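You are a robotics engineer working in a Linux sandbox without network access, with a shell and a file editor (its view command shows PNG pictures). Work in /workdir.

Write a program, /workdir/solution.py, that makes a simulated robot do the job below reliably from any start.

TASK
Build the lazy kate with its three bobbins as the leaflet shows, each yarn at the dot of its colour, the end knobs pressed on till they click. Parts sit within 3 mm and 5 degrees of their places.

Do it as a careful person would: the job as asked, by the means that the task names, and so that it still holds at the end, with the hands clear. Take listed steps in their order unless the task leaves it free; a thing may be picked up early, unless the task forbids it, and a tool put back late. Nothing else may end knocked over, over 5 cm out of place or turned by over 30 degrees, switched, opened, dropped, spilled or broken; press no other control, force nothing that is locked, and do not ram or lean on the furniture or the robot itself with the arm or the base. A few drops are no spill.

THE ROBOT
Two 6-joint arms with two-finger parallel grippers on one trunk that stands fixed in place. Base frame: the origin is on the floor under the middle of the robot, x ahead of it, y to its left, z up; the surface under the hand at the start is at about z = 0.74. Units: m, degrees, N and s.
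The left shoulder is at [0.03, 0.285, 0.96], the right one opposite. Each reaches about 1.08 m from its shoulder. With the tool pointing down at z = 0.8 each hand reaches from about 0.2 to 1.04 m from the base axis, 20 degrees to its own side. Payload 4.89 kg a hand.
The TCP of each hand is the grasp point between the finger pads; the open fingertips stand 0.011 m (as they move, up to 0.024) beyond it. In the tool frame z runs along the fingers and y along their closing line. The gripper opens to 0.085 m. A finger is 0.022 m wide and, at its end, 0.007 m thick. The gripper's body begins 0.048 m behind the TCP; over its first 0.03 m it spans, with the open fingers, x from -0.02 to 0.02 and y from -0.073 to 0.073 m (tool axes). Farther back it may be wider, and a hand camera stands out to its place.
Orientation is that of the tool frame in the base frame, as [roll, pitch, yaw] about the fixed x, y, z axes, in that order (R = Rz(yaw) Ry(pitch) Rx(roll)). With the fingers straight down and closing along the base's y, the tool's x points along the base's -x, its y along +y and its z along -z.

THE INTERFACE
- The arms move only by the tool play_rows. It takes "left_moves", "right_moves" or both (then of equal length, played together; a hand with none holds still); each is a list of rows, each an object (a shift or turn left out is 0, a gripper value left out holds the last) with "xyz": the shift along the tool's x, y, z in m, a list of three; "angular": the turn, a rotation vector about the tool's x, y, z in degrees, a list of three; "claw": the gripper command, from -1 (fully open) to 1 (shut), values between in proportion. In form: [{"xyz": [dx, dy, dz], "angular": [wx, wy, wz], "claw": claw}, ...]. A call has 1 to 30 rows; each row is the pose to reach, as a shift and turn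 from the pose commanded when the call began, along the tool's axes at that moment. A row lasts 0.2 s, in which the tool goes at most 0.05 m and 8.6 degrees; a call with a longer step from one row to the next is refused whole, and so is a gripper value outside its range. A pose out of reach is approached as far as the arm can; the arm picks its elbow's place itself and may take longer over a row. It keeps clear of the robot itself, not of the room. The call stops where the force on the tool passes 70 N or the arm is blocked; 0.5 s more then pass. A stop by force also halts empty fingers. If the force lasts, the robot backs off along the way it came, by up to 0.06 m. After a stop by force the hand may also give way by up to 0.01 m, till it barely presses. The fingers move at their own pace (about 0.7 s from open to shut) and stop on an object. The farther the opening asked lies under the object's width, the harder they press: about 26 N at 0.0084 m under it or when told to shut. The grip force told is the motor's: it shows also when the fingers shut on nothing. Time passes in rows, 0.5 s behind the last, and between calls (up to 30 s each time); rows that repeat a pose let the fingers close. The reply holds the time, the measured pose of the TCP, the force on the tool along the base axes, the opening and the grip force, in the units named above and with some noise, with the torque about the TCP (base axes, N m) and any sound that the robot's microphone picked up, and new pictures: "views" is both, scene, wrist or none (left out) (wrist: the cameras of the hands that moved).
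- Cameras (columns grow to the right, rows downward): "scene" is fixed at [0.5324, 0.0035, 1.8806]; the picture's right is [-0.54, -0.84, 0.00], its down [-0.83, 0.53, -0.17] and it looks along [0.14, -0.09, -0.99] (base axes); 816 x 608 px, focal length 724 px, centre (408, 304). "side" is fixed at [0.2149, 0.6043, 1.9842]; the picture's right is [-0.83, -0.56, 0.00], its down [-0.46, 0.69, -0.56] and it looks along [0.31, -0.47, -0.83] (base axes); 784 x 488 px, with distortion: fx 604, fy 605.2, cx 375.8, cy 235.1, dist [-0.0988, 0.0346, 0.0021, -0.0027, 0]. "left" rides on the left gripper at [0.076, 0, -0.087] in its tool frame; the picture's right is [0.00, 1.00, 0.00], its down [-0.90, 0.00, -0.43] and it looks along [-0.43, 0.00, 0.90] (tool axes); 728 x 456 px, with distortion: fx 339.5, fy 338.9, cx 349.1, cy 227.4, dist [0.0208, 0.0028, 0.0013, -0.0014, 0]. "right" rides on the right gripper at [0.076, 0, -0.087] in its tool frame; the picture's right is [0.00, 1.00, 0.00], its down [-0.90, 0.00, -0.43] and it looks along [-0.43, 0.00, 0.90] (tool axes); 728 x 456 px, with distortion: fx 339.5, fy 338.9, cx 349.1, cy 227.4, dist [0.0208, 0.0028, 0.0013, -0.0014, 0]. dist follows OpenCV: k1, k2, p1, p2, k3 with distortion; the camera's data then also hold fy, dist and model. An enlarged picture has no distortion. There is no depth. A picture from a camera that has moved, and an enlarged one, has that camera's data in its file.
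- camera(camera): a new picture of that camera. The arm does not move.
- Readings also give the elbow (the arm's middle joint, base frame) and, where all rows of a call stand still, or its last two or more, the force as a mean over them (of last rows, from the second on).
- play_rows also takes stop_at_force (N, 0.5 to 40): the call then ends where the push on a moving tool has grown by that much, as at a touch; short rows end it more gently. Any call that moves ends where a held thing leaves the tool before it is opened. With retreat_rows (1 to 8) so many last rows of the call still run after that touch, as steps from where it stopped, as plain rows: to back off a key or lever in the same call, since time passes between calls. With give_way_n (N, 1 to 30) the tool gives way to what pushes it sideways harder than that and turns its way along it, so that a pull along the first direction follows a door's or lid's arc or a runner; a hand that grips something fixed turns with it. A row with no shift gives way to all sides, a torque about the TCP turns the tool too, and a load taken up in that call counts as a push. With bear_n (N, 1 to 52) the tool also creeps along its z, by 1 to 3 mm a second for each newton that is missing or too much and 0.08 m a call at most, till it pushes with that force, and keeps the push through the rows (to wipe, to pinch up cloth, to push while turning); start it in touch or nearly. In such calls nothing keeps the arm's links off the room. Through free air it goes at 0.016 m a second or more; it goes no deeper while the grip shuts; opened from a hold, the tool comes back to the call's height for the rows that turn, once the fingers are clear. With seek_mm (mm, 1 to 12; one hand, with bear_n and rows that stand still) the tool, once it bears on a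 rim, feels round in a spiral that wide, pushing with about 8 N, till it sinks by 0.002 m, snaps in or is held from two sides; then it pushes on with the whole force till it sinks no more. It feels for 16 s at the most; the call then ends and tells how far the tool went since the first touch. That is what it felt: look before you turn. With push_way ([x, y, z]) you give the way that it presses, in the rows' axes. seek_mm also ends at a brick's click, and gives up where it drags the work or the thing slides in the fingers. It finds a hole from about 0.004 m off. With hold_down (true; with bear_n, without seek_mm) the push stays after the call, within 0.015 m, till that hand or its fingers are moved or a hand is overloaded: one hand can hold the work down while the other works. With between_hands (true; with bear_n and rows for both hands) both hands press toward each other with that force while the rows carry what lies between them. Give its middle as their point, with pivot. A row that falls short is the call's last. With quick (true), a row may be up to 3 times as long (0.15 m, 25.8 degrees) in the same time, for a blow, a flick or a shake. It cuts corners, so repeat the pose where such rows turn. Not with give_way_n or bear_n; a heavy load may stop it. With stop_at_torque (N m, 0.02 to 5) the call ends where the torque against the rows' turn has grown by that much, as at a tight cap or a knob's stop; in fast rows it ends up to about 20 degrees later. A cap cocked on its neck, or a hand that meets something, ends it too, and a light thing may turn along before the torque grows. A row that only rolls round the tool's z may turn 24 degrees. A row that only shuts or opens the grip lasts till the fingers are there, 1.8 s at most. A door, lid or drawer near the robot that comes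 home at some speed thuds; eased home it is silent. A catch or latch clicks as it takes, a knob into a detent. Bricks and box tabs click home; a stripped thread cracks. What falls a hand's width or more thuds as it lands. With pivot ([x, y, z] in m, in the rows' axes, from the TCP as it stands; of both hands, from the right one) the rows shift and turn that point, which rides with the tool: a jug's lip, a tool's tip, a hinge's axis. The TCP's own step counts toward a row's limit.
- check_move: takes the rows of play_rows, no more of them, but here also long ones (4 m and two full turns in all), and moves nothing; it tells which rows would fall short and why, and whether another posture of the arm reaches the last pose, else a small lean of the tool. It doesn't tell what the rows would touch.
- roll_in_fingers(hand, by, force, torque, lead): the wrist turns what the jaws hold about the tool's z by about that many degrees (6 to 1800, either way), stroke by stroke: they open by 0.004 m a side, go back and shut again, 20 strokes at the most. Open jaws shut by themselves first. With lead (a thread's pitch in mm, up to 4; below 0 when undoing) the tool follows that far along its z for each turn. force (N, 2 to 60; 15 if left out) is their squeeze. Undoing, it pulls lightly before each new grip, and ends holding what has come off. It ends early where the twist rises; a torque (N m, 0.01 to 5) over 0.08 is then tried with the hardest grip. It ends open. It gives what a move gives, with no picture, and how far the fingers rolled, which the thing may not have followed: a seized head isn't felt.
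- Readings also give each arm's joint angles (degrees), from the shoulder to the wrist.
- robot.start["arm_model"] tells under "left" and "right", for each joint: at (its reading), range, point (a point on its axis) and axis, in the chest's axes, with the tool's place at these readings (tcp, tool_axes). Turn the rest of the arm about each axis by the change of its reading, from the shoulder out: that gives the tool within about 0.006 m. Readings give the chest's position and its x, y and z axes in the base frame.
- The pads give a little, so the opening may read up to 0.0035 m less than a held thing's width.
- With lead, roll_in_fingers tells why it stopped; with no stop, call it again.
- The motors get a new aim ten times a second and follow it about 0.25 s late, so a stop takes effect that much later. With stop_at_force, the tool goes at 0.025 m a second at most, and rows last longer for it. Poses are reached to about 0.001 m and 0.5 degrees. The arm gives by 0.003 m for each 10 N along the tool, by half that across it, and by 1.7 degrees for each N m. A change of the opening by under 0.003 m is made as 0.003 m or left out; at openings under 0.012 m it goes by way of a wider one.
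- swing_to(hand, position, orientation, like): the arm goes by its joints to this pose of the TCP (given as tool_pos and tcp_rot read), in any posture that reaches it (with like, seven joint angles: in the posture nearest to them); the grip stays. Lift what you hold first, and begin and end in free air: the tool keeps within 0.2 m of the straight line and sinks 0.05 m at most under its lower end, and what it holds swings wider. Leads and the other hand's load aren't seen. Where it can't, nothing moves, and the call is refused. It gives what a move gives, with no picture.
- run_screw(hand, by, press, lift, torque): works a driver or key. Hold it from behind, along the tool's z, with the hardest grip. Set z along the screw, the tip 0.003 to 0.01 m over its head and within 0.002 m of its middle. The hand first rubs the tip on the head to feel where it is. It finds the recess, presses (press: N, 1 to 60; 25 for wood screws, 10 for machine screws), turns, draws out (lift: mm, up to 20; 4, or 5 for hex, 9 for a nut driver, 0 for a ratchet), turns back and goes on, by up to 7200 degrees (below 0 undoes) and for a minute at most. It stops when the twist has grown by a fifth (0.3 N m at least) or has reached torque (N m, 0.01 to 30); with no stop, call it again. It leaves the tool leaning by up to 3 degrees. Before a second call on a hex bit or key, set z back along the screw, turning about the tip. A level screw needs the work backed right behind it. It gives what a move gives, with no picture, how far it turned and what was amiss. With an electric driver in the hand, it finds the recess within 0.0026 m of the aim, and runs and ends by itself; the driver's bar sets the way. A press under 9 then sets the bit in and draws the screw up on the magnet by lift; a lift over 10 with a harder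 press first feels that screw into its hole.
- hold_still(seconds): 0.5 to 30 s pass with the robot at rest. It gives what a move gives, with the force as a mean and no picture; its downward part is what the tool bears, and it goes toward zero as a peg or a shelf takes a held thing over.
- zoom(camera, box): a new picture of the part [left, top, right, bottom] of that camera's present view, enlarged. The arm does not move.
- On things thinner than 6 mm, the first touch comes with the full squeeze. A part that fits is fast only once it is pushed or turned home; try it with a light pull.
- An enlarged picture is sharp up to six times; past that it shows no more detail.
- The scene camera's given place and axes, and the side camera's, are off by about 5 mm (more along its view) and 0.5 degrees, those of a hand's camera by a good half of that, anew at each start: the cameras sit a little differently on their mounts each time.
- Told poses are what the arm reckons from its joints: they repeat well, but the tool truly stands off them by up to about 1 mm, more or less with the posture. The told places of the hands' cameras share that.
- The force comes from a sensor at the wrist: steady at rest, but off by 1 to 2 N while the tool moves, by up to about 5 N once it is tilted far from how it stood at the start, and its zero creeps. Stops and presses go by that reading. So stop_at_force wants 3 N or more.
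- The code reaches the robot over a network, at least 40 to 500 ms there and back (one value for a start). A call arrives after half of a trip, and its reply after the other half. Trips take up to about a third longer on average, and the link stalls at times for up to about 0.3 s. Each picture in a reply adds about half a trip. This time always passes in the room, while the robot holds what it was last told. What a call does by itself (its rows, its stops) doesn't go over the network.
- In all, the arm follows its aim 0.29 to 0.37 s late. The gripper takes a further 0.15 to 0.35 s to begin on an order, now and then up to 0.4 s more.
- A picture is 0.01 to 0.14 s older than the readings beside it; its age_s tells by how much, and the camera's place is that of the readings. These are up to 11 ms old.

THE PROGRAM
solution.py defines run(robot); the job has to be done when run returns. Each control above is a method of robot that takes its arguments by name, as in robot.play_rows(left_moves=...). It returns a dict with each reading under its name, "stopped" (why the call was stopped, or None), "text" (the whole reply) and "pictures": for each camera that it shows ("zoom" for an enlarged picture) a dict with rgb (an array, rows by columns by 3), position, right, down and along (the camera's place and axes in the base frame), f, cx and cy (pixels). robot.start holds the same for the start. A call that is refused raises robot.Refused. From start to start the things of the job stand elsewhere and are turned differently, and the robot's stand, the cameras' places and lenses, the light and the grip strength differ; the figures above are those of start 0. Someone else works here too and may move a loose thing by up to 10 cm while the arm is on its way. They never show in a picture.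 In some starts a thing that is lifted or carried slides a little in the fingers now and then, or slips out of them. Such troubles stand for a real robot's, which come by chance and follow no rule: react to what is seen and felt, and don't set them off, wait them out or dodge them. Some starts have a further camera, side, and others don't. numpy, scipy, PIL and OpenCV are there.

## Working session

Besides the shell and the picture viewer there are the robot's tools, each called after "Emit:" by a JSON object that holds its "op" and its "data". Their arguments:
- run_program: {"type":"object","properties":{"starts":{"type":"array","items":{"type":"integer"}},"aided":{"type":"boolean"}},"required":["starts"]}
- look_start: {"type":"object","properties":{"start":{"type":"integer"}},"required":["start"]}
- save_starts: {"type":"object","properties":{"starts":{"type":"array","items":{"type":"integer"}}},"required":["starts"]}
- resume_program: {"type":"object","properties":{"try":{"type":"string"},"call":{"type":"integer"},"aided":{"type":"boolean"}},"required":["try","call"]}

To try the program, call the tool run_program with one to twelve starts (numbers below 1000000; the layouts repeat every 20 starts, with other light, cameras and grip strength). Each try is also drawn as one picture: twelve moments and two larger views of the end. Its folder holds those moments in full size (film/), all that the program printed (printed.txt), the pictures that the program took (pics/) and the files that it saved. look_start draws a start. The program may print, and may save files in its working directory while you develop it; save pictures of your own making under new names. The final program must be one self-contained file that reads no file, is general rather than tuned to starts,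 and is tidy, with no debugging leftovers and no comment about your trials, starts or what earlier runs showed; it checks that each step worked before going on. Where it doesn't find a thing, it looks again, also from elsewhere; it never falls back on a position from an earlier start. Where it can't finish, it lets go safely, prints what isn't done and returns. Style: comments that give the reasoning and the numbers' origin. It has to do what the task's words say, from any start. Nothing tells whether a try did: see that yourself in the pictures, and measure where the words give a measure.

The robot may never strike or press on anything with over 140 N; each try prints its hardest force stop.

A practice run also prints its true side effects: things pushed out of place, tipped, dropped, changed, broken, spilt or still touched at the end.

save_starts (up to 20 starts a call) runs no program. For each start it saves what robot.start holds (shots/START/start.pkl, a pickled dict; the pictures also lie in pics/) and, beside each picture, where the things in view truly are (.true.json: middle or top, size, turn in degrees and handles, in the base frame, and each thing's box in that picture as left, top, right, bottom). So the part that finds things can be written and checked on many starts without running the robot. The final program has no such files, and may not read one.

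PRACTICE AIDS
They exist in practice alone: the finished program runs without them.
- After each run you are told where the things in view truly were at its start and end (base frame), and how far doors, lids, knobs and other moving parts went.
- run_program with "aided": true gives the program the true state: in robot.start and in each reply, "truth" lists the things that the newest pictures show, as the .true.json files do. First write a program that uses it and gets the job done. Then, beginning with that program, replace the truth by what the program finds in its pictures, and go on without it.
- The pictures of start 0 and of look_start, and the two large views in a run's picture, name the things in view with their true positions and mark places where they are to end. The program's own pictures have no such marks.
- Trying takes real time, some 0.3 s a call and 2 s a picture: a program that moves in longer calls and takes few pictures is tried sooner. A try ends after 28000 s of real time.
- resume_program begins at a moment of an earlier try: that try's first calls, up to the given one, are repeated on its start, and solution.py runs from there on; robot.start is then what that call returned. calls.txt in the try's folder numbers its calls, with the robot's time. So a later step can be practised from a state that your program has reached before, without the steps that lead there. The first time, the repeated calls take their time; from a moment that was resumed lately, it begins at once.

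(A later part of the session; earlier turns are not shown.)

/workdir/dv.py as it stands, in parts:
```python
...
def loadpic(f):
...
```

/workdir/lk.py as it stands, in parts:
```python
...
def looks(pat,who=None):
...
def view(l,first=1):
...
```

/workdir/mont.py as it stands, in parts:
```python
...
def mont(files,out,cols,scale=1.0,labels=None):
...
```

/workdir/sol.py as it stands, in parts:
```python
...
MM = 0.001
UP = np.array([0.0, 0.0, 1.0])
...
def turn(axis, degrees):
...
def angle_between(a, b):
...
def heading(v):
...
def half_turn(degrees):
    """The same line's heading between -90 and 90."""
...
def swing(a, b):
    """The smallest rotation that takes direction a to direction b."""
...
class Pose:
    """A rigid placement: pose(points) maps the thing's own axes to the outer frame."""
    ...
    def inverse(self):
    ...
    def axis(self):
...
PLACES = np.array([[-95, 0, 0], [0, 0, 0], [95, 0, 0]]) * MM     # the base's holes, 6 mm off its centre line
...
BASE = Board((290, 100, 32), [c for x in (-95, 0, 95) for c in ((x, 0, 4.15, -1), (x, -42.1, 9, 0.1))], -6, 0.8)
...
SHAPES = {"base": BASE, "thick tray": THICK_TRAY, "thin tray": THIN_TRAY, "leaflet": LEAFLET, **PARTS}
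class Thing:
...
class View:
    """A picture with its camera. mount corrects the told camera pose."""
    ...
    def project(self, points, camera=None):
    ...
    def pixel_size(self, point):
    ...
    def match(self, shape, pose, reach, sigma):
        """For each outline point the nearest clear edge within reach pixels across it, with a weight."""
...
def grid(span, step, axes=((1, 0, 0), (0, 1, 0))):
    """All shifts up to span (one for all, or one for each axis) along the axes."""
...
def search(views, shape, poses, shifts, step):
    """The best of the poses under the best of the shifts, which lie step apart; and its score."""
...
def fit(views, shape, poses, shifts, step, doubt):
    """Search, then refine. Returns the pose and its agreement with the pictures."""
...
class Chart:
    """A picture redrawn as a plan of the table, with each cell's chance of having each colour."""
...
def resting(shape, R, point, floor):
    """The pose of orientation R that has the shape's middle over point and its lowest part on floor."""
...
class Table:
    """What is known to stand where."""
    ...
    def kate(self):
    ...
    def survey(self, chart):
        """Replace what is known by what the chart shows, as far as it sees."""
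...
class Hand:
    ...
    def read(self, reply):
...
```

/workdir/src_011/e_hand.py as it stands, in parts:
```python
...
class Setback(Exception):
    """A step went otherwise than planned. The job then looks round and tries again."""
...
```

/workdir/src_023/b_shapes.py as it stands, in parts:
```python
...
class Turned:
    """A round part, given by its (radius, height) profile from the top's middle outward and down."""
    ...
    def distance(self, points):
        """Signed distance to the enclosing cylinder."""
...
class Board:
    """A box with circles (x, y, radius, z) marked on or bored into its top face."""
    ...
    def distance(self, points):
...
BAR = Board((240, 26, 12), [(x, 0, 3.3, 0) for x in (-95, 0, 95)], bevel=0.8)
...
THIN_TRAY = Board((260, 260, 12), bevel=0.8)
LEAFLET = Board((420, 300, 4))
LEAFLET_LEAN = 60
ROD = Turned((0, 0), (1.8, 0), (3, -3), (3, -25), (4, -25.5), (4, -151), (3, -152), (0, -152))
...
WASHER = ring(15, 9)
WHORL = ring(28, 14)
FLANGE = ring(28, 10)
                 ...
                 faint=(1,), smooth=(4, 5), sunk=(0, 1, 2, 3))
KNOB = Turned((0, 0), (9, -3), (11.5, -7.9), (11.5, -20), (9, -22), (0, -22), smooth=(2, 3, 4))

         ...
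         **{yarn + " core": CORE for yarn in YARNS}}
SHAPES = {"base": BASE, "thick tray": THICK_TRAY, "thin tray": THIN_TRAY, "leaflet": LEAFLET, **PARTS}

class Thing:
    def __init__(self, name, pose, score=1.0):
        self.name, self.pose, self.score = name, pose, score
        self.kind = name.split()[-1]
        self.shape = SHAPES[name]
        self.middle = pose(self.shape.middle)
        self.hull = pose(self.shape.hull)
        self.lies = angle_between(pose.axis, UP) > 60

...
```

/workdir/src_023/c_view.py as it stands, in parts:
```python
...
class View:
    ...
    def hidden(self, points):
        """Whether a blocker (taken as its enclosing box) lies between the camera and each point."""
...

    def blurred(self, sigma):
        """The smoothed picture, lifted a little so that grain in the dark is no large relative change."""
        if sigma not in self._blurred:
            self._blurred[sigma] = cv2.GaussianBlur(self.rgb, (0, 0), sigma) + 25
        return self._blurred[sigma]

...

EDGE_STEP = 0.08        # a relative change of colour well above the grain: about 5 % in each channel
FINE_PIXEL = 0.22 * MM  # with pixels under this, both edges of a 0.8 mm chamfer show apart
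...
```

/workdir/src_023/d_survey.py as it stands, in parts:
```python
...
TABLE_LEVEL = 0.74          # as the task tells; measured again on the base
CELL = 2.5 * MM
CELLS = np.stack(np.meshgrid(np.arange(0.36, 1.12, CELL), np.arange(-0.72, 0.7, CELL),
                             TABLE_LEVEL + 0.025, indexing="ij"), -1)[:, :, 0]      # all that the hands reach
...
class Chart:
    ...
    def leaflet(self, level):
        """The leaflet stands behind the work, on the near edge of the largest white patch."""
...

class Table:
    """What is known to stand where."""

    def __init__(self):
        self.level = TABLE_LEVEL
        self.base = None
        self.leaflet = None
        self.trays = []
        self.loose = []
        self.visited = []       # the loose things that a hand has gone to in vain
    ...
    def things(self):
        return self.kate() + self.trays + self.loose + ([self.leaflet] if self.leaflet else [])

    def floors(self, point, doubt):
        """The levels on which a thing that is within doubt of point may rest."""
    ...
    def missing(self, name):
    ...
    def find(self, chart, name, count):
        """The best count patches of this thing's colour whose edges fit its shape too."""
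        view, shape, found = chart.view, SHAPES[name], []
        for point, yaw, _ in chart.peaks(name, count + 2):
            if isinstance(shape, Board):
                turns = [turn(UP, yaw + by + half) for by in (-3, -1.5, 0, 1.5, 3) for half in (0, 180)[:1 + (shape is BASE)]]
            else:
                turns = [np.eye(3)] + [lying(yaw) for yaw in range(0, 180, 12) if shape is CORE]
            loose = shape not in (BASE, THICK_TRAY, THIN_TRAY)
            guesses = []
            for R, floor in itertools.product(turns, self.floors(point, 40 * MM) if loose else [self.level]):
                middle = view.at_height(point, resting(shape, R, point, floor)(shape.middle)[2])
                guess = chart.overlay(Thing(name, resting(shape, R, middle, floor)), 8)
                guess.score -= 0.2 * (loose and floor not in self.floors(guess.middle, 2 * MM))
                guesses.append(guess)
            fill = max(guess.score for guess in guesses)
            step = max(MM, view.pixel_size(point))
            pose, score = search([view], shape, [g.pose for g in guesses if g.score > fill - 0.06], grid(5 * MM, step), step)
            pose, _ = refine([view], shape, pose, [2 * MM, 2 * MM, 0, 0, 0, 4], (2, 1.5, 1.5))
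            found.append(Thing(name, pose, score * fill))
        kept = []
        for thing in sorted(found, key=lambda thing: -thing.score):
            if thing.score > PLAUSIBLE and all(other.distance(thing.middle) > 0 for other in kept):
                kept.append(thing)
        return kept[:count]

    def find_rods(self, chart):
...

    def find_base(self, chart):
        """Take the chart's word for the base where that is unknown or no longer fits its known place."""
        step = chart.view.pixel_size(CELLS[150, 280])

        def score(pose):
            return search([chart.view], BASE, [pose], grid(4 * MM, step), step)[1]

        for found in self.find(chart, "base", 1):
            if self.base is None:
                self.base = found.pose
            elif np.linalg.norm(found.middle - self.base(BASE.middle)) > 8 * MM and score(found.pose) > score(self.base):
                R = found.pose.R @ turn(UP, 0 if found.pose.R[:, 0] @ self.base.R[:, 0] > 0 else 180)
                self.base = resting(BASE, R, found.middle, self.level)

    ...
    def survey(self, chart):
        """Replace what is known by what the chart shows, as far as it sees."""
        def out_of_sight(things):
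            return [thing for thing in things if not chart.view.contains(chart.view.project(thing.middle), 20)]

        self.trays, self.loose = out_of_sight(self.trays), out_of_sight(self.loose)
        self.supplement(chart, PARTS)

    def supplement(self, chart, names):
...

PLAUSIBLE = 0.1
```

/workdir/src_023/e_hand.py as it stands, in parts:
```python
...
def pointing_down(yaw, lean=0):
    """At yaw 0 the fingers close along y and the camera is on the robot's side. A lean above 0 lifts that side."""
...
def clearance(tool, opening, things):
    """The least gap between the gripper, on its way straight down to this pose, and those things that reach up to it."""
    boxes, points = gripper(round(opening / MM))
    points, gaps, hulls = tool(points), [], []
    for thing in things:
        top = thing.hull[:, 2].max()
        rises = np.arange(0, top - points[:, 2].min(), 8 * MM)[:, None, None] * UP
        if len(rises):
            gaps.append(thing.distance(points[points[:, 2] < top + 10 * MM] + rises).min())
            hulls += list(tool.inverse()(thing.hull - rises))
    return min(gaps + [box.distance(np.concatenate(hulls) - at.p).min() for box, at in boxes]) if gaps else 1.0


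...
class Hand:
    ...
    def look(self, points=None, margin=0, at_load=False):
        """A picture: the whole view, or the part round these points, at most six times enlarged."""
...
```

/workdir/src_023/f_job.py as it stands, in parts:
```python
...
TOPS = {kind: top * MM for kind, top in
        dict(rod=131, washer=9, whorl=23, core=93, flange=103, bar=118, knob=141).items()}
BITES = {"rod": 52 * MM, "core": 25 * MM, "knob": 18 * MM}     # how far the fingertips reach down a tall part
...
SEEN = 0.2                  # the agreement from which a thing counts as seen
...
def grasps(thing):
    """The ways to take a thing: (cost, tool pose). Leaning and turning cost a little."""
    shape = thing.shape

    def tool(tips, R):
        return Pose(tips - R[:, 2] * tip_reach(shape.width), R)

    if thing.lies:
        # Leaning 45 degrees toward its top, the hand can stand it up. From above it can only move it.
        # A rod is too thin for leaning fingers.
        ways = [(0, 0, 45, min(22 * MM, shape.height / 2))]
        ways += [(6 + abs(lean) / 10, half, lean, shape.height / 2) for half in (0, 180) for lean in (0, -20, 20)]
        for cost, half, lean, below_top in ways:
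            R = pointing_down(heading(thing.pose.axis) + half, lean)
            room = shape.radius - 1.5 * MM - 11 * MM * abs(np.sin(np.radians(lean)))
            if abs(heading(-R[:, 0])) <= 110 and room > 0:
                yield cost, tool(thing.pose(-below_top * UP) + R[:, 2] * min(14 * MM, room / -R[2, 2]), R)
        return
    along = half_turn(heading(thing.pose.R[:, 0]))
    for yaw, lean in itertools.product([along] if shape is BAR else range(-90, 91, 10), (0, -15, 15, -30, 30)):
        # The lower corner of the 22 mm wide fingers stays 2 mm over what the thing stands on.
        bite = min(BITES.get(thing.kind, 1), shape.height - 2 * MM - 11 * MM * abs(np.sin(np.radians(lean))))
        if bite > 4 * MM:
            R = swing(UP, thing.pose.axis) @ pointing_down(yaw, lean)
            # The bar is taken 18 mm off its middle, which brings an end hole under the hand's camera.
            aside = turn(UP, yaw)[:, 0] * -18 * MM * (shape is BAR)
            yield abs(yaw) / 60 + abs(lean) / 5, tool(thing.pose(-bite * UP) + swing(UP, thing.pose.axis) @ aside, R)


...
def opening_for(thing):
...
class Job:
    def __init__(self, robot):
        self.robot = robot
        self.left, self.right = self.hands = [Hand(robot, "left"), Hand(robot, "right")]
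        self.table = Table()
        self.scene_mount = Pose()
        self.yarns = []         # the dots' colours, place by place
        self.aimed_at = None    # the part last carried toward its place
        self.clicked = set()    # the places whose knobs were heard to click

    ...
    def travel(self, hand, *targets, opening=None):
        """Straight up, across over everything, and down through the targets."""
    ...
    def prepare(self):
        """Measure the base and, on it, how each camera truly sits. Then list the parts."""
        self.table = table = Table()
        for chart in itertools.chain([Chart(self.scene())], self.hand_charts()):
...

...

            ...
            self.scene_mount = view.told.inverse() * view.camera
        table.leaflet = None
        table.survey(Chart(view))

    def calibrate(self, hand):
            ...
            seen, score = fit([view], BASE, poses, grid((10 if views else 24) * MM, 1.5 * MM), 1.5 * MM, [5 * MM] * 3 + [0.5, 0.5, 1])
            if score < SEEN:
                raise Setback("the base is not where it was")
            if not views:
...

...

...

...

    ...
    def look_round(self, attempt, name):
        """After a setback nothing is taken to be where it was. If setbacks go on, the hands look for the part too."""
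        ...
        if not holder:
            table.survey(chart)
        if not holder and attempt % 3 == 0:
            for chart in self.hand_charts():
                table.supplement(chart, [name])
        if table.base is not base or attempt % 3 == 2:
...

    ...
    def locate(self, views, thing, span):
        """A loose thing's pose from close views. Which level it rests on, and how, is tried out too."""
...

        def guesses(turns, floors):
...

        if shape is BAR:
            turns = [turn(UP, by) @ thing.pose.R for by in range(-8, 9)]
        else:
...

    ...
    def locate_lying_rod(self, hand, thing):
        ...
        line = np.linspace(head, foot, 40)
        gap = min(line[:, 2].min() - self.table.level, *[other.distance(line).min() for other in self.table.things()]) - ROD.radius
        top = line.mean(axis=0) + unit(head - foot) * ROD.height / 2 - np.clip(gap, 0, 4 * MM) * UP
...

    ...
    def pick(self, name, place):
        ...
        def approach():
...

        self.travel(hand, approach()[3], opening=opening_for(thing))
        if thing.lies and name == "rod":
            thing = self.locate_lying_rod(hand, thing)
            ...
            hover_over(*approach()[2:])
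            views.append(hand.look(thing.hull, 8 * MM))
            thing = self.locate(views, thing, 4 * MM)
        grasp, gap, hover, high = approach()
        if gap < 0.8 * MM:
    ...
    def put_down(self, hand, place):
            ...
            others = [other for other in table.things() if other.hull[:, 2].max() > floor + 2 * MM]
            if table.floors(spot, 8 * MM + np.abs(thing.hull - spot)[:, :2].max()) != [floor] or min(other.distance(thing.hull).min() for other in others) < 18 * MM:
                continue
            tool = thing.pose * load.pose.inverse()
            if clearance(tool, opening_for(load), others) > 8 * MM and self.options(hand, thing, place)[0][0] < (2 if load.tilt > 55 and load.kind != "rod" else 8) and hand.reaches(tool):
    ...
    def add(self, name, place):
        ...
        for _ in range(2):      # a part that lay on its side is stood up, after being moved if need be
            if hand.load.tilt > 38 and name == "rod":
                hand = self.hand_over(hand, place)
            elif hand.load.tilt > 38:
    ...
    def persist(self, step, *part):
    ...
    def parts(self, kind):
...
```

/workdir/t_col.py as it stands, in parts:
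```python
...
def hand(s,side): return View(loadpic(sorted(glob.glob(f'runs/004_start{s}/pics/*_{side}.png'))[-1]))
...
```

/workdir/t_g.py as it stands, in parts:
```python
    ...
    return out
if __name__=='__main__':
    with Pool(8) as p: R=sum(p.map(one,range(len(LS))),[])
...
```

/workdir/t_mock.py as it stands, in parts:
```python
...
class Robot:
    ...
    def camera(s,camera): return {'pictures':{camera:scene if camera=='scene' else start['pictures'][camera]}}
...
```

```bash
cd /workdir && sed -n '601,$p' runs/023_start165/log.txt | grep -v "options\|hand_charts\| fly " | sed -e 's/base \[.*thin tray/.../' | cut -c1-260 | head -70; cat > t_a.py <<'E'
from lk import *
cases={160:('307',(0.717,-0.043,0.767)),161:('430',(0.596,0.016,0.767)),165:('459',(0.623,-0.019,0.765))}
ims=[]
for s,(n,p) in cases.items():
    v=View(loadpic(f'runs/023_start{s}/pics/{n}_scene.png'));u=v.project(np.array(p)).astype(int)
    ims.append(cv2.resize(v.rgb[u[1]-80:u[1]+80,u[0]-100:u[0]+100,::-1].astype(np.uint8),None,fx=2.6,fy=2.6,interpolation=cv2.INTER_CUBIC))
mont(ims,'m.png',3)
E
python t_a.py
```

```text
!! DROP flange 5 9 [ 0.7082 -0.0484  0.9609]
!! add dropped flange
    look_round ... [ 0.709 -0.274  0.746] 0.64 | flange [ 0.72  -0.085  0.745] 0.49 | bar [0.684 0.426 0.774] 0.46 | knob [0.599 0.362 0.779] 0.48 | knob [0.738 0.376 0.779] 0.48 | knob [0.669 0.369 0.779] 0.47 | leaflet [0.995 0.    0.869] 1.00
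== add ['flange', 1]
    look confirm call 348
    fit confirm 0.08 [0.6659 0.033  0.8764] d [ 0.9 -1.7  1.6] lean [-0.1 -0. ] n1 0.0s
    look confirm call 350
    fit confirm 0.11 [0.6641 0.0332 0.8737] d [-1.  -1.5 -1.1] lean [-0.2 -0.2] n1 0.0s
    look pick call 354
    fit locate 0.65 [ 0.7294 -0.0815  0.7817] d [13.1 14.8 -0.2] lean [0.  0.1] n4 0.1s
    fit locate 0.17 [ 0.7314 -0.0746  0.7552] d [11.7 11.3  0.7] lean [ -2.7 -15.4] n36 0.3s
    locate flange [ 0.7294 -0.0815  0.7767] axis [-0. -0.  1.]
   r 606.0 hover_over [ 0.7294 -0.0815  0.8103] e [ 0.9 -0.8 -0.5] [-0.1 -0.1  0.1] F [-1.2, 0.1, 1.7] w 0.0688  
    look pick call 357
    fit locate 0.04 [ 0.7293 -0.0817  0.7821] d [-0.  -0.1  0.3] lean [0.1 0.2] n4 0.1s
    fit locate -0.04 [ 0.7314 -0.0756  0.764 ] d [-2.8 -6.   9.4] lean [-13.1 -26.4] n36 0.3s
!! locate the flange is not where it was
!! pick the flange is not where it was
!! add the flange is not where it was
    look sight_base call 361
    fit sight_base 0.37 [0.6647 0.0348 0.7718] d [-0.3  0.1  0. ] lean [0. 0.] n3 0.1s
    look_round ... [ 0.709 -0.274  0.746] 0.64 | flange [ 0.72  -0.085  0.745] 0.49 | bar [0.684 0.426 0.774] 0.46 | knob [0.599 0.362 0.779] 0.48 | knob [0.738 0.377 0.779] 0.48 | knob [0.669 0.369 0.779] 0.47 | leaflet [0.995 0.    0.869] 1.00
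== add ['flange', 1]
    look pick call 365
    fit locate 0.66 [ 0.7292 -0.0814  0.782 ] d [12.8 14.9  0.1] lean [-0.   0.1] n4 0.1s
    fit locate 0.17 [ 0.7313 -0.0746  0.7554] d [11.6 11.4  0.9] lean [ -2.9 -14.2] n36 0.3s
    locate flange [ 0.7292 -0.0814  0.777 ] axis [-0.  0.  1.]
   r 639.5 hover_over [ 0.7292 -0.0814  0.8106] e [-0.  -0.3 -0.3] [-0.1  0.2 -0. ] F [-0.9, 0.4, 1.8] w 0.0688  
    look pick call 368
    fit locate 0.16 [ 0.7284 -0.0817  0.7821] d [-0.8 -0.3  0.3] lean [-0.6 -0.2] n4 0.1s
    fit locate -0.03 [ 0.7317 -0.0725  0.7586] d [-2.3 -3.2  4. ] lean [ -0.3 -22.5] n36 0.3s
!! locate the flange is not where it was
!! pick the flange is not where it was
!! add the flange is not where it was
    look_round ... [ 0.709 -0.274  0.746] 0.63 | flange [ 0.72  -0.085  0.745] 0.49 | bar [0.684 0.426 0.774] 0.45 | knob [0.599 0.362 0.779] 0.48 | knob [0.738 0.376 0.779] 0.48 | knob [0.669 0.369 0.779] 0.47 | flange [ 0.727 -0.08   0.777] 0.43 | flange [ 0
== add ['flange', 1]
    look pick call 390
    fit locate 0.57 [ 0.7287 -0.0815  0.7819] d [ 2.  -1.5  0. ] lean [ 0. -0.] n4 0.1s
    fit locate 0.41 [ 0.7291 -0.0863  0.7639] d [0.9 0.7 9.3] lean [ 3.5 21.3] n36 0.3s
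    locate flange [ 0.7287 -0.0815  0.7769] axis [ 0. -0.  1.]
   r 686.6 hover_over [ 0.7287 -0.0815  0.8105] e [-0.3 -0.  -0.1] [0.2 0.  0.2] F [-0.6, -0.1, 1.5] w 0.0688  
    look pick call 393
    fit locate 0.11 [ 0.7287 -0.0814  0.7822] d [-0.   0.1  0.3] lean [0.4 0. ] n4 0.1s
    fit locate 0.02 [ 0.7282 -0.0858  0.7653] d [-2.2  2.8 10.7] lean [-0.1 24.5] n36 0.2s
!! locate the flange is not where it was
!! pick the flange is not where it was
!! add the flange is not where it was
    look_round ... [ 0.709 -0.274  0.746] 0.63 | flange [ 0.72  -0.085  0.745] 0.48 | bar [0.684 0.426 0.774] 0.46 | knob [0.738 0.376 0.779] 0.48 | knob [0.599 0.362 0.779] 0.48 | knob [0.669 0.369 0.779] 0.47 | leaflet [0.995 0.    0.869] 1.00
== add ['flange', 1]
    look pick call 398
    fit locate 0.64 [ 0.7291 -0.0814  0.7818] d [12.9 14.7 -0. ] lean [-0.   0.1] n4 0.1s
    fit locate 0.17 [ 0.7313 -0.0748  0.7552] d [11.7 11.2  0.6] lean [ -3.2 -15.5] n36 0.3s
    locate flange [ 0.7291 -0.0814  0.7768] axis [-0.  0.  1.]
   r 711.5 hover_over [ 0.7291 -0.0814  0.8105] e [0.3 0.5 0.4] [-0.2  0.3 -0. ] F [-0.7, 0.2, 0.9] w 0.0688  
    look pick call 401
    fit locate 0.12 [ 0.7285 -0.0817  0.7819] d [-0.6 -0.3  0.1] lean [-0.8 -0.3] n4 0.1s
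    fit locate -0.05 [ 0.7316 -0.0728  0.759 ] d [-2.4 -3.2  4.4] lean [ -0.9 -22.5] n36 0.2s
!! locate the flange is not where it was
!! pick the flange is not where it was
!! add the flange is not where it was
    look sight_base call 405
    fit sight_base 0.41 [0.6644 0.0347 0.7718] d [-0.3 -0.1  0. ] lean [0. 0.] n3 0.1s
    look_round ... [ 0.709 -0.274  0.746] 0.64 | flange [ 0.72  -0.085  0.745] 0.49 | bar [0.684 0.426 0.774] 0.46 | knob [0.599 0.362 0.779] 0.48 | knob [0.738 0.376 0.779] 0.48 | knob [0.669 0.369 0.779] 0.47 | leaflet [0.995 0.    0.869] 1.00
== add ['flange', 1]
    look pick call 409
    fit locate 0.64 [ 0.7291 -0.0814  0.7816] d [12.9 14.9 -0.2] lean [-0.   0.1] n4 0.1s
    fit locate 0.18 [ 0.7313 -0.0745  0.7548] d [11.7 11.4  0.2] lean [ -2.2 -15. ] n36 0.3s
    locate flange [ 0.7291 -0.0814  0.7766] axis [ 0. -0.  1.]
   r 744.3 hover_over [ 0.7291 -0.0814  0.8103] e [ 0.2  0.1 -0.8] [-0.2 -0.1  0.2] F [-1.0, 0.2, 1.9] w 0.0688  
    look pick call 412
```

View /workdir/m.png

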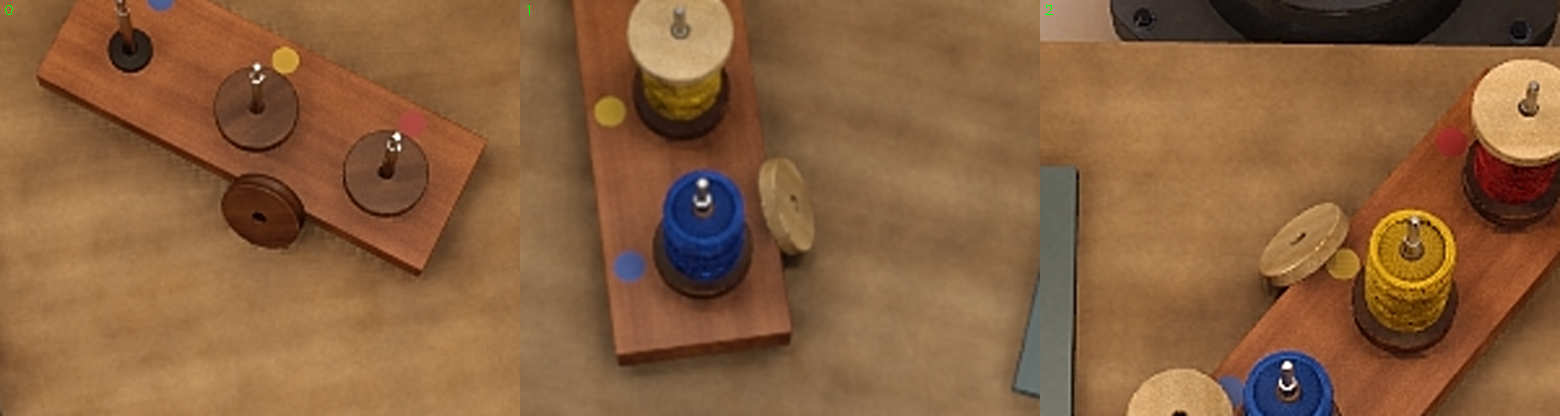

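```bash
cd /workdir && cat > t_a.py <<'E'
from lk import *
L=[l for l in looks('023_start165',['pick']) if l['n'] in (354,357,368)]
mont([l['file'] for l in L],'m.png',3,0.7)
E
python t_a.py
```

```text
(no output)
```

View /workdir/m.png

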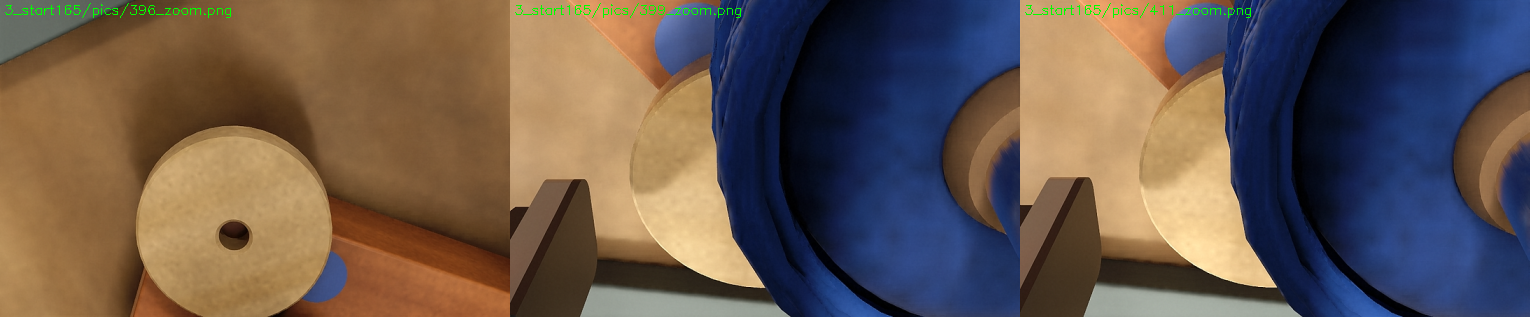

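```bash
cd /workdir && cat > t_b.py <<'E'
from lk import *
def setup(run):
    log=open(f'runs/{run}/log.txt').read()
    m=re.findall(r'calibrate \(.*array\(\[([^\]]*)\]\), (-?[\d.]+)\)',log)[-1]
    base=Pose([float(x) for x in m[0].split(',')],turn(UP,float(m[1])))
    fs=sorted(glob.glob(f'runs/{run}/pics/*_scene.png'))
    t=Table();t.base=base;t.level=base.p[2]-BASE.height
    v=View(loadpic(fs[2]));seen,score=fit([v],BASE,[base],grid(24*MM,2*MM),2*MM,[10*MM,10*MM,15*MM,0.5,0.5,1])
    v.camera=base*seen.inverse()*v.camera;mount=v.told.inverse()*v.camera
    t.survey(Chart(v))
    return t,mount,fs
def propped(self,view,name):
    shape,found=SHAPES[name],[]
    for board,side,tilt in itertools.product(self.trays+self.kate()[:1],range(4),np.radians(range(35,90,5))):
        edge=board.pose*Pose(board.shape.middle,turn(UP,90*side))
        out=min(board.shape.height/np.tan(tilt),shape.width*np.cos(tilt))-shape.radius*np.cos(tilt)+shape.height/2*np.sin(tilt)
        if out>0:
            pose=resting(shape,edge.R@turn([0,1,0],np.degrees(tilt)),edge([board.shape.half[side%2]+out,0,0]),self.level)
            step=view.pixel_size(pose.p)
            found.append(Thing(name,*search([view],shape,[pose],grid([2*step,board.shape.half[1-side%2]],step,edge.R.T[:2]),step)))
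    found.sort(key=lambda t:-t.score);kept=[]
    for t in found:
        if all(np.linalg.norm(t.middle-k.middle)>0.03 for k in kept): kept.append(t)
    return kept[:3]
if __name__=='__main__':
  for s,name,p in ((160,'whorl',(0.717,-0.043,0.767)),(161,'flange',(0.596,0.016,0.767)),(165,'flange',(0.623,-0.019,0.765))):
    t,mount,fs=setup(f'023_start{s}')
    for f in (fs[2],fs[-2],fs[-1]):
        for nm in (name,'washer'):
            t0=time.time();r=propped(t,View(loadpic(f),mount),nm)
            print(s,f[-13:],nm,[(((k.middle-p)*1000).round(0).tolist(),round(angle_between(k.pose.axis,UP)),round(k.score,2)) for k in r],round(time.time()-t0,1))
E
python t_b.py
```

```text
160 033_scene.png whorl [([23.0, 132.0, 1.0], 85, 0.36), ([115.0, 451.0, 1.0], 70, 0.34), ([-124.0, 368.0, 1.0], 75, 0.34)] 1.0
160 033_scene.png washer [([129.0, -409.0, -12.0], 75, 0.43), ([8.0, 139.0, -12.0], 85, 0.4), ([101.0, 458.0, -12.0], 70, 0.39)] 1.1
160 333_scene.png whorl [([1.0, -1.0, -1.0], 55, 0.51), ([24.0, 131.0, 1.0], 85, 0.35), ([50.0, 461.0, 1.0], 70, 0.34)] 1.0
160 333_scene.png washer [([129.0, -409.0, -12.0], 75, 0.43), ([8.0, 139.0, -12.0], 85, 0.4), ([-126.0, 358.0, -12.0], 75, 0.39)] 1.0
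160 337_scene.png whorl [([1.0, -1.0, -1.0], 55, 0.51), ([24.0, 131.0, 1.0], 85, 0.36), ([50.0, 461.0, 1.0], 70, 0.35)] 0.8
160 337_scene.png washer [([129.0, -409.0, -12.0], 75, 0.42), ([8.0, 139.0, -12.0], 85, 0.4), ([-125.0, 367.0, -12.0], 75, 0.39)] 1.0
161 033_scene.png flange [([180.0, 398.0, -2.0], 60, 0.41), ([-78.0, 89.0, 0.0], 85, 0.4), ([93.0, 164.0, 0.0], 80, 0.33)] 0.9
161 033_scene.png washer [([-49.0, 100.0, -13.0], 85, 0.43), ([182.0, 415.0, -13.0], 60, 0.42), ([194.0, -375.0, -13.0], 65, 0.42)] 1.2
161 455_scene.png flange [([0.0, -0.0, -1.0], 65, 0.42), ([180.0, 398.0, -2.0], 60, 0.41), ([-78.0, 89.0, 0.0], 85, 0.39)] 1.0
161 455_scene.png washer [([195.0, -323.0, -13.0], 65, 0.44), ([188.0, 396.0, -13.0], 60, 0.43), ([-51.0, 100.0, -13.0], 85, 0.43)] 1.3
161 459_scene.png flange [([0.0, -0.0, -1.0], 65, 0.42), ([181.0, 396.0, -2.0], 60, 0.42), ([-64.0, 95.0, 0.0], 85, 0.39)] 0.9
161 459_scene.png washer [([195.0, -323.0, -13.0], 65, 0.45), ([183.0, 414.0, -13.0], 60, 0.44), ([-51.0, 100.0, -13.0], 85, 0.44)] 1.2
165 033_scene.png flange [([-62.0, 274.0, 2.0], 65, 0.32), ([45.0, -28.0, 3.0], 75, 0.32), ([3.0, 462.0, 2.0], 65, 0.3)] 1.0
165 033_scene.png washer [([-51.0, -154.0, -10.0], 65, 0.4), ([29.0, -19.0, -10.0], 75, 0.36), ([212.0, 341.0, -10.0], 85, 0.35)] 1.2
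165 448_scene.png flange [([2.0, 0.0, 1.0], 55, 0.46), ([-67.0, 324.0, 2.0], 65, 0.34), ([-25.0, 459.0, 2.0], 65, 0.29)] 0.9
165 448_scene.png washer [([-50.0, -162.0, -10.0], 65, 0.4), ([-70.0, 302.0, -10.0], 65, 0.37), ([46.0, -388.0, -10.0], 70, 0.36)] 1.2
165 459_scene.png flange [([2.0, 0.0, 1.0], 55, 0.46), ([-67.0, 324.0, 2.0], 65, 0.34), ([-25.0, 459.0, 2.0], 65, 0.29)] 1.0
165 459_scene.png washer [([-51.0, -153.0, -10.0], 65, 0.42), ([-70.0, 301.0, -10.0], 65, 0.36), ([175.0, -384.0, -10.0], 70, 0.36)] 1.2
```

```bash
cd /workdir && cat > t_a.py <<'E'
from t_b import *
for s,name,p in ((160,'whorl',(0.717,-0.043,0.767)),(161,'flange',(0.596,0.016,0.767)),(165,'flange',(0.623,-0.019,0.765))):
    t,mount,fs=setup(f'023_start{s}');ref=loadpic(fs[2])
    for f in (fs[3],fs[5],fs[-1]):
        d=loadpic(f);d['rgb']=125*(d['rgb']+25.)/(ref['rgb']+25.)-25
        for nm in (name,'washer'):
            t0=time.time();r=propped(t,View(d,mount),nm)
            print(s,f[-13:],nm,[(((k.middle-p)*1000).round(0).tolist(),round(angle_between(k.pose.axis,UP)),round(k.score,2)) for k in r],round(time.time()-t0,1))
E
python t_a.py
```

```text
160 089_scene.png whorl [([65.0, 227.0, 1.0], 85, 0.12), ([-68.0, 239.0, 1.0], 65, 0.07), ([-24.0, 473.0, 1.0], 75, 0.05)] 1.0
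160 089_scene.png washer [([59.0, 229.0, -12.0], 85, 0.23), ([-35.0, 477.0, -12.0], 85, 0.06), ([64.0, 463.0, -12.0], 70, 0.06)] 1.1
160 176_scene.png whorl [([-48.0, 127.0, 1.0], 80, 0.13), ([-32.0, 152.0, 1.0], 85, 0.11), ([9.0, 145.0, 1.0], 85, 0.1)] 0.9
160 176_scene.png washer [([-41.0, 143.0, -12.0], 85, 0.24), ([-9.0, 154.0, -12.0], 85, 0.16), ([-36.0, 243.0, -12.0], 85, 0.1)] 1.0
160 337_scene.png whorl [([1.0, -1.0, -1.0], 55, 0.53), ([-138.0, -336.0, 1.0], 75, 0.14), ([-87.0, -466.0, 1.0], 75, 0.12)] 0.9
160 337_scene.png washer [([-10.0, 1.0, -12.0], 85, 0.37), ([-139.0, -343.0, -12.0], 75, 0.18), ([-86.0, -467.0, -12.0], 75, 0.16)] 1.0
161 069_scene.png flange [([189.0, 164.0, -8.0], 35, 0.09), ([206.0, 102.0, -5.0], 45, 0.08), ([-114.0, 57.0, 0.0], 80, 0.06)] 0.9
161 069_scene.png washer [([-109.0, 52.0, -13.0], 85, 0.16), ([188.0, 150.0, -15.0], 40, 0.08), ([-87.0, 314.0, -13.0], 85, 0.07)] 1.1
161 156_scene.png flange [([-5.0, 229.0, 0.0], 80, 0.1), ([152.0, 271.0, 0.0], 85, 0.1), ([181.0, 161.0, -5.0], 45, 0.09)] 0.9
161 156_scene.png washer [([6.0, 233.0, -13.0], 85, 0.17), ([144.0, 270.0, -13.0], 80, 0.13), ([96.0, 162.0, -13.0], 85, 0.1)] 1.2
161 459_scene.png flange [([0.0, -0.0, -1.0], 65, 0.44), ([76.0, 36.0, 0.0], 85, 0.22), ([183.0, 127.0, -1.0], 65, 0.22)] 0.8
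161 459_scene.png washer [([194.0, -205.0, -13.0], 75, 0.41), ([198.0, -338.0, -13.0], 60, 0.3), ([8.0, 8.0, -13.0], 85, 0.26)] 1.2
165 049_scene.png flange [([69.0, 121.0, -5.0], 35, 0.11), ([111.0, 80.0, -3.0], 40, 0.1), ([-110.0, 118.0, -1.0], 50, 0.07)] 1.0
165 049_scene.png washer [([95.0, 79.0, -10.0], 55, 0.13), ([70.0, 103.0, -13.0], 35, 0.12), ([223.0, -301.0, -10.0], 85, 0.09)] 1.2
165 247_scene.png flange [([100.0, -74.0, 3.0], 75, 0.19), ([140.0, -67.0, 3.0], 85, 0.18), ([10.0, 140.0, 3.0], 80, 0.12)] 1.1
165 247_scene.png washer [([2.0, -392.0, -10.0], 70, 0.32), ([130.0, -72.0, -10.0], 85, 0.3), ([-49.0, -190.0, -10.0], 65, 0.21)] 1.4
165 459_scene.png flange [([1.0, -0.0, -1.0], 50, 0.48), ([-91.0, 133.0, 3.0], 85, 0.22), ([138.0, -70.0, 3.0], 85, 0.18)] 1.2
165 459_scene.png washer [([7.0, -3.0, -10.0], 55, 0.33), ([2.0, -392.0, -10.0], 70, 0.32), ([47.0, 238.0, -10.0], 85, 0.29)] 1.3
```

```bash
cd /workdir && python - <<'E'
import re
def sub(f,a,b,n=1):
    s=open(f).read();assert s.count(a)==n,(f,a,s.count(a));open(f,'w').write(s.replace(a,b))
B='src/b_shapes.py';C='src/c_view.py';D='src/d_survey.py';E='src/e_hand.py';F='src/f_job.py'
sub(B,'KNOB = Turned((0, 0), (9, -3), (11.5, -7.9), (11.5, -20), (9, -22), (0, -22), smooth=(2, 3, 4))',
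 'KNOB = Turned((0, 0), (9, -1.8), (11.5, -6.8), (11.5, -18.9), (7.9, -22), (4.2, -22), (3, -21), smooth=(2,), sunk=(5, 6))\nDISCS = WASHER, WHORL, FLANGE')
sub(B,'LEAFLET = Board((420, 300, 4))','TABLE = Board((2000, 3000, 40))       # more than the hands reach\nLEAFLET = Board((420, 300, 4))')
sub(B,'SHAPES = {"base": BASE,','SHAPES = {"table": TABLE, "base": BASE,')
sub(B,'self.lies = angle_between(pose.axis, UP) > 60','self.lies = angle_between(pose.axis, UP) > 60 and self.shape not in DISCS')
sub(C,'''    def blurred(self, sigma):''','''    def change_since(self, before):
        """The picture divided by an earlier one from the same place, so that only what has changed has edges."""
        change = copy.copy(self)
        change.rgb, change._blurred = 125 * (self.rgb + DARK) / (before.rgb + DARK) - DARK, {}
        return change

    def blurred(self, sigma):''')
sub(C,'''        """The smoothed picture, lifted a little so that grain in the dark is no large relative change."""
''','')
sub(C,'cv2.GaussianBlur(self.rgb, (0, 0), sigma) + 25','cv2.GaussianBlur(self.rgb, (0, 0), sigma) + DARK')
sub(C,'EDGE_STEP = 0.08 ','DARK = 25               # added to a picture, so that grain in the dark is no large relative change\nEDGE_STEP = 0.08 ')
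sub(D,'''        return self.kate() + self.trays + self.loose + ([self.leaflet] if self.leaflet else [])''',
'''        return self.kate() + self.trays + self.loose + [Thing("table", Pose(self.level * UP))] + [self.leaflet] * bool(self.leaflet)''')
sub(D,'''    def find_base(self, chart):''','''    def find_propped(self, view, name):
        """A fallen disc often ends leaning on a board's side, shaded and foreshortened. Its outline is sought along all sides."""
        shape, found = SHAPES[name], []
        for board, side, tilt in itertools.product(self.trays + self.kate()[:1], range(4), np.radians(range(35, 90, 5))):
            # Its rim stands on the table, and its underside or its upper rim touches the board.
            rim = min(board.shape.height / np.tan(tilt), shape.width * np.cos(tilt))
            out = rim - shape.radius * np.cos(tilt) + shape.height / 2 * np.sin(tilt)
            if out > 0:     # or it would tip onto the board
                frame, (across, along) = board.pose * Pose(board.shape.middle, turn(UP, 90 * side)), np.roll(board.shape.half[:2], side)
                pose = resting(shape, frame.R @ turn([0, 1, 0], np.degrees(tilt)), frame([across + out, 0, 0]), self.level)
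                step = view.pixel_size(pose.p)
                found.append(Thing(name, *search([view], shape, [pose], grid([2 * step, along], step, frame.R.T[:2]), step)))
        return distinct(found, 0.27)        # other changes score up to 0.25

    def find_base(self, chart):''')
sub(D,'''        kept = []
        for thing in sorted(found, key=lambda thing: -thing.score):
            if thing.score > PLAUSIBLE and all(other.distance(thing.middle) > 0 for other in kept):
                kept.append(thing)
        return kept[:count]
''','''        return distinct(found, PLAUSIBLE)[:count]
''')
sub(D,'''class Table:
''','''def distinct(things, least):
    """Those of the things that score more than least and do not overlap a better one, the best first."""
    kept = []
    for thing in sorted(things, key=lambda thing: -thing.score):
        if thing.score > least and all(other.distance(thing.middle) > 3 * MM for other in kept):
            kept.append(thing)
    return kept


class Table:
''')
sub(D,'''        self.trays, self.loose = out_of_sight(self.trays), out_of_sight(self.loose)
''','''        self.trays, self.loose = out_of_sight(self.trays), out_of_sight(self.loose)
        self.leaflet = chart.leaflet(self.level) or self.leaflet
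''')
sub(D,'''PLAUSIBLE = 0.1''','',1) if False else None
s=open(D).read().replace('\n\nPLAUSIBLE = 0.1\n','').replace('CELL = 2.5 * MM\n','PLAUSIBLE = 0.1             # the score from which a patch is worth a closer look; parts in plain view have 0.3 to 0.6\nCELL = 2.5 * MM\n');open(D,'w').write(s)
sub(E,'''        rises = np.arange(0, top - points[:, 2].min(), 8 * MM)[:, None, None] * UP''',
'''        rises = np.arange(0, top - points[:, 2].min() - 1.5 * MM, 8 * MM)[:, None, None] * UP      # heights are good to 1.5 mm''')
sub(F,'''        table.leaflet = None
        table.survey(Chart(view))''','''        self.untouched = view
        table.survey(Chart(view))''')
sub(F,'''        self.scene_mount = Pose()
''','''        self.scene_mount = Pose()
        self.untouched = None   # the scene camera's view before any part was taken
''')
sub(F,'''            table.survey(chart)
        if not holder and attempt''','''            table.survey(chart)
            if SHAPES[name] in DISCS and sum(thing.name == name and thing.score > 0.3 for thing in table.loose) < table.missing(name):
                table.loose += table.find_propped(chart.view.change_since(self.untouched), name)[:table.missing(name)]
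        if not holder and attempt''')
# locate
s=open(F).read()
a=s.index('        if shape is BAR:\n            turns = [turn(UP, by) @ thing.pose.R');b=s.index('        if score < SEEN:\n            raise Setback(f"the {thing.name} is not where it was")')
s=s[:a]+'''        if shape is BAR or thing.lies:
            turns = [turn(UP, by) @ thing.pose.R for by in range(-8, 9, 1 if shape is BAR else 4)]
        else:
            turns = [np.eye(3), thing.pose.R]
        pose, score = fit(views, shape, guesses(turns, floors), grid(span, MM), MM, [2 * MM, 2 * MM, MM, 1, 1, 3])

        # A rod may lean in its socket, and other parts on a board's edge. A knob looks much alike however it has fallen.
        if shape is not BAR and (score < 1.5 * SEEN or shape is KNOB or shape in DISCS and len(floors) > 1):
            tilts = {"rod": (1.5, 3, 4.5), "knob": (90, 179)}.get(thing.kind, (10, 20, 30, 45, 60, 75, 90))
            turns = [turn(UP, way) @ turn([0, 1, 0], tilt) for tilt in tilts for way in range(0, 360, 15 if 40 < tilt < 140 else 30)]
            step = np.clip(shape.width / 30, 0.8 * MM, 1.5 * MM)
            other = fit(views, shape, guesses(turns, floors), grid(span, step), step, [3 * MM] * 3 + [8] * 3)
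            pose, score = other if other[1] > 1.15 * score else (pose, score)
'''+s[b:]
open(F,'w').write(s)
sub(F,'''        gap = min(line[:, 2].min() - self.table.level, *[other.distance(line).min() for other in self.table.things()]) - ROD.radius''',
'''        gap = min(other.distance(line).min() for other in self.table.things()) - ROD.radius''')
sub(F,'''        self.travel(hand, approach()[3], opening=opening_for(thing))
''','''        high = approach()[3]
        if clearance(high, opening_for(thing), table.things()) < 2 * MM:
            raise Setback(f"what looked like a {name} is behind the leaflet")
        self.travel(hand, high, opening=opening_for(thing))
''')
sub(F,'''            views.append(hand.look(thing.hull, 8 * MM))
            thing = self.locate(views, thing, 4 * MM)
''','''            close = hand.look(thing.hull, 8 * MM)
            close.blockers += [(other.shape, other.pose) for other in table.kate()[1:]]
            if close.hidden(thing.hull).mean() < 0.5:
                thing = self.locate(views + [close], thing, 4 * MM)
''')
# grasps
sub(F,'''        ways += [(6 + abs(lean) / 10, half, lean, shape.height / 2) for half in (0, 180) for lean in (0, -20, 20)]
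''','''        ways += [(6 + abs(lean) / 10 + abs(off - 10) / 10 * (shape is ROD), half, lean, shape.height / 2 + off * MM)
                 for half in (0, 180) for lean in (0, -20, 20) for off in ((0, 30, 55, -30, -55) if shape is ROD else (0,))]
''')
sub(F,'''    for yaw, lean in itertools.product([along] if shape is BAR else range(-90, 91, 10), (0, -15, 15, -30, 30)):
''','''    # The bar is taken off its middle, toward the hand's camera, which then sees an end hole.
    yaws, offs = ([along], (18, 41, 64)) if shape is BAR else (range(-110, 111, 10), (0,))
    for yaw, off, lean in itertools.product(yaws, offs, (0, -15, 15, -30, 30)):
''')
sub(F,'''            R = swing(UP, thing.pose.axis) @ pointing_down(yaw, lean)
            # The bar is taken 18 mm off its middle, which brings an end hole under the hand's camera.
            aside = turn(UP, yaw)[:, 0] * -18 * MM * (shape is BAR)
            yield abs(yaw) / 60 + abs(lean) / 5, tool(thing.pose(-bite * UP) + swing(UP, thing.pose.axis) @ aside, R)
''','''            R = askew @ pointing_down(yaw, lean)
            # The hand comes straight down, so its fingers should close level even on a thing that leans.
            cost = abs(yaw) / 60 + abs(lean) / 5 + (off - offs[0]) / 10 + 20 * abs(R[2, 1])
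            yield cost, tool(thing.pose(-bite * UP) - askew @ turn(UP, yaw)[:, 0] * off * MM, R)
''')
sub(F,'''    along = half_turn(heading(thing.pose.R[:, 0]))
''','''    along, askew = half_turn(heading(thing.pose.R[:, 0])), swing(UP, thing.pose.axis)
''')
sub(F,'''            if hand.load.tilt > 38 and name == "rod":
''','''            if hand.load.tilt > 38 and name == "rod" and np.hypot(*hand.load.pose.p[:2]) > BITES["rod"] + 15 * MM:
''')
sub(F,'''            if table.floors(spot, 8 * MM + np.abs(thing.hull - spot)[:, :2].max()) != [floor] or min(other.distance(thing.hull).min() for other in others) < 18 * MM:
                continue
''','''            if (any(table.floors(point, 8 * MM) != [floor] for point in thing.hull[::1 + len(thing.hull) // 24])
                    or any(min(other.distance(thing.hull).min(), thing.distance(other.hull).min()) < 18 * MM for other in others)):
                continue
''')
E
python build.py; grep -n "abs(off - 10)" src/f_job.py; tail -5 src/d_survey.py
```

```text
34:        ways += [(6 + abs(lean) / 10 + abs(off - 10) / 10 * (shape is ROD), half, lean, shape.height / 2 + off * MM)
            chart.erase(thing)
        for name in filter(self.missing, names):
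            known = [thing for thing in self.loose if thing.name == name]
            found = self.find_rods(chart) if name == "rod" else self.find(chart, name, self.missing(name))
            self.loose += [thing for thing in found if all(other.distance(thing.middle) > 10 * MM for other in known)]
```

```bash
cd /workdir && python - <<'E'
def sub(f,a,b,n=1):
    s=open(f).read();assert s.count(a)==n,(f,a,s.count(a));open(f,'w').write(s.replace(a,b))
F='src/f_job.py'
sub(F,'''        ways += [(6 + abs(lean) / 10 + abs(off - 10) / 10 * (shape is ROD), half, lean, shape.height / 2 + off * MM)
                 for half in (0, 180) for lean in (0, -20, 20) for off in ((0, 30, 55, -30, -55) if shape is ROD else (0,))]
        for cost, half, lean, below_top in ways:
            R = pointing_down(heading(thing.pose.axis) + half, lean)
''','''        ways += [(6 + abs(lean) / 10 + rank, half, lean, shape.height / 2 + off * MM) for half in (0, 180) for lean in (0, -20, 20)
                 for rank, off in enumerate((0, 30, 55, -30, -55) if shape is ROD else (0,))]
        toward = heading(thing.pose.axis) if thing.pose.axis[2] > -0.9 else 0       # any way will do if it is upside down
        for cost, half, lean, below_top in ways:
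            R = pointing_down(toward + half, lean)
''')
E
cat > x9.py <<'E'
import re,glob,json
def _resume_build(self):
    now=self.robot.start['time'];RUN,MORE=next(v for k,v in CASES.items() if abs(k-now)<3)
    adds=[];t=0
    for l in open(f'/workdir/runs/{RUN}/log.txt'):
        m=re.match(r'   [lr] ([\d.]+) ',l)
        if m and float(m.group(1))>now: break
        if l.startswith('== add'):
            a=tuple(eval(l[7:]))
            if a not in adds: adds.append(a)
    self.persist(self.prepare)
    f=sorted(glob.glob(f'/workdir/runs/{RUN}/pics/*_scene.png'))[2];d=json.load(open(f[:-3]+'json'));d['rgb']=cv2.imread(f)[:,:,::-1]
    self.untouched=View(d,self.scene_mount)
    for name,place in adds[:-1]:
        self.table.built[name,place]=Pose(PLACES[place]+TOPS[name.split()[-1]]*UP)
    self.look_round(1,adds[-1][0])
    todo=[adds[-1]]+[p for k in TOPS for p in self.parts(k) if p not in adds]
    for name,place in todo[:MORE]:
        self.persist(self.add,name,place)
        if name=='knob': self.persist(self.press,name,place)
Job.build=_resume_build
ATTEMPTS=4
E
for s in 160 161 164 165 167 162; do echo == $s; grep -A2 "DROP" runs/023_start$s/log.txt | grep -A2 DROP | tail -3 | cut -c1-120; done; head -5 runs/023_start160/calls.txt; grep -n "scene" runs/023_start16[0145]/calls.txt runs/023_start167/calls.txt | cut -c1-100
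```

```text
== 160
!! DROP whorl 4 14 [ 0.64   -0.3773  0.9613]
!! add dropped whorl
   r 411.8 fly [ 0.33 -0.55  1.12] e [ 1.1 -1.  -0.8] [0.1 0.  0. ] F [0.3, 0.9, -0.1] w 0.0655 {'opening': None} 
== 161
!! DROP flange 7 9 [0.5872 0.0535 0.9595]
!! add dropped flange
   r 666.8 fly [ 0.33 -0.55  1.12] e [-0.2 -1.7 -3.1] [0.3 0.1 0.1] F [-0.2, 0.1, 0.5] w 0.0659 {'opening': None} 
== 164
!! DROP rod 7 10 [0.5611 0.0437 1.0636]
!! add dropped rod
   l 79.2 fly [0.33 0.55 1.12] e [-0.2  0.2 -1.8] [-0.  -0.2 -0.1] F [0.0, 0.0, 0.0] w 0.0177 {'opening': None} 
== 165
!! DROP flange 5 9 [ 0.7082 -0.0484  0.9609]
!! add dropped flange
   r 576.6 fly [ 0.33 -0.55  1.12] e [-0.5 -0.6 -3.1] [ 0.4 -0.1  0.1] F [-0.8, 0.2, 1.6] w 0.0659 {'opening': None} 
== 167
!! DROP bar 3 12 [0.6024 0.331  0.9646]
!! add dropped bar
   l 614.3 fly [0.33 0.55 1.12] e [2.2 0.5 1.1] [-0.   0.4 -0. ] F [0.3, 0.0, -0.1] w 0.0364 {'opening': None} 
== 162
!! DROP knob 6 12 [0.7596 0.1382 0.9676]
!! add dropped knob
   l 728.8 fly [0.33 0.55 1.12] e [-0.3 -0.5  0. ] [-0.  -0.1 -0.1] F [0.9, -0.9, 1.4] w 0.0 {'opening': None} 
1 3.1 s play_rows
2 6.3 s play_rows
3 6.3 s camera
4 10.6 s play_rows
5 10.7 s zoom
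```

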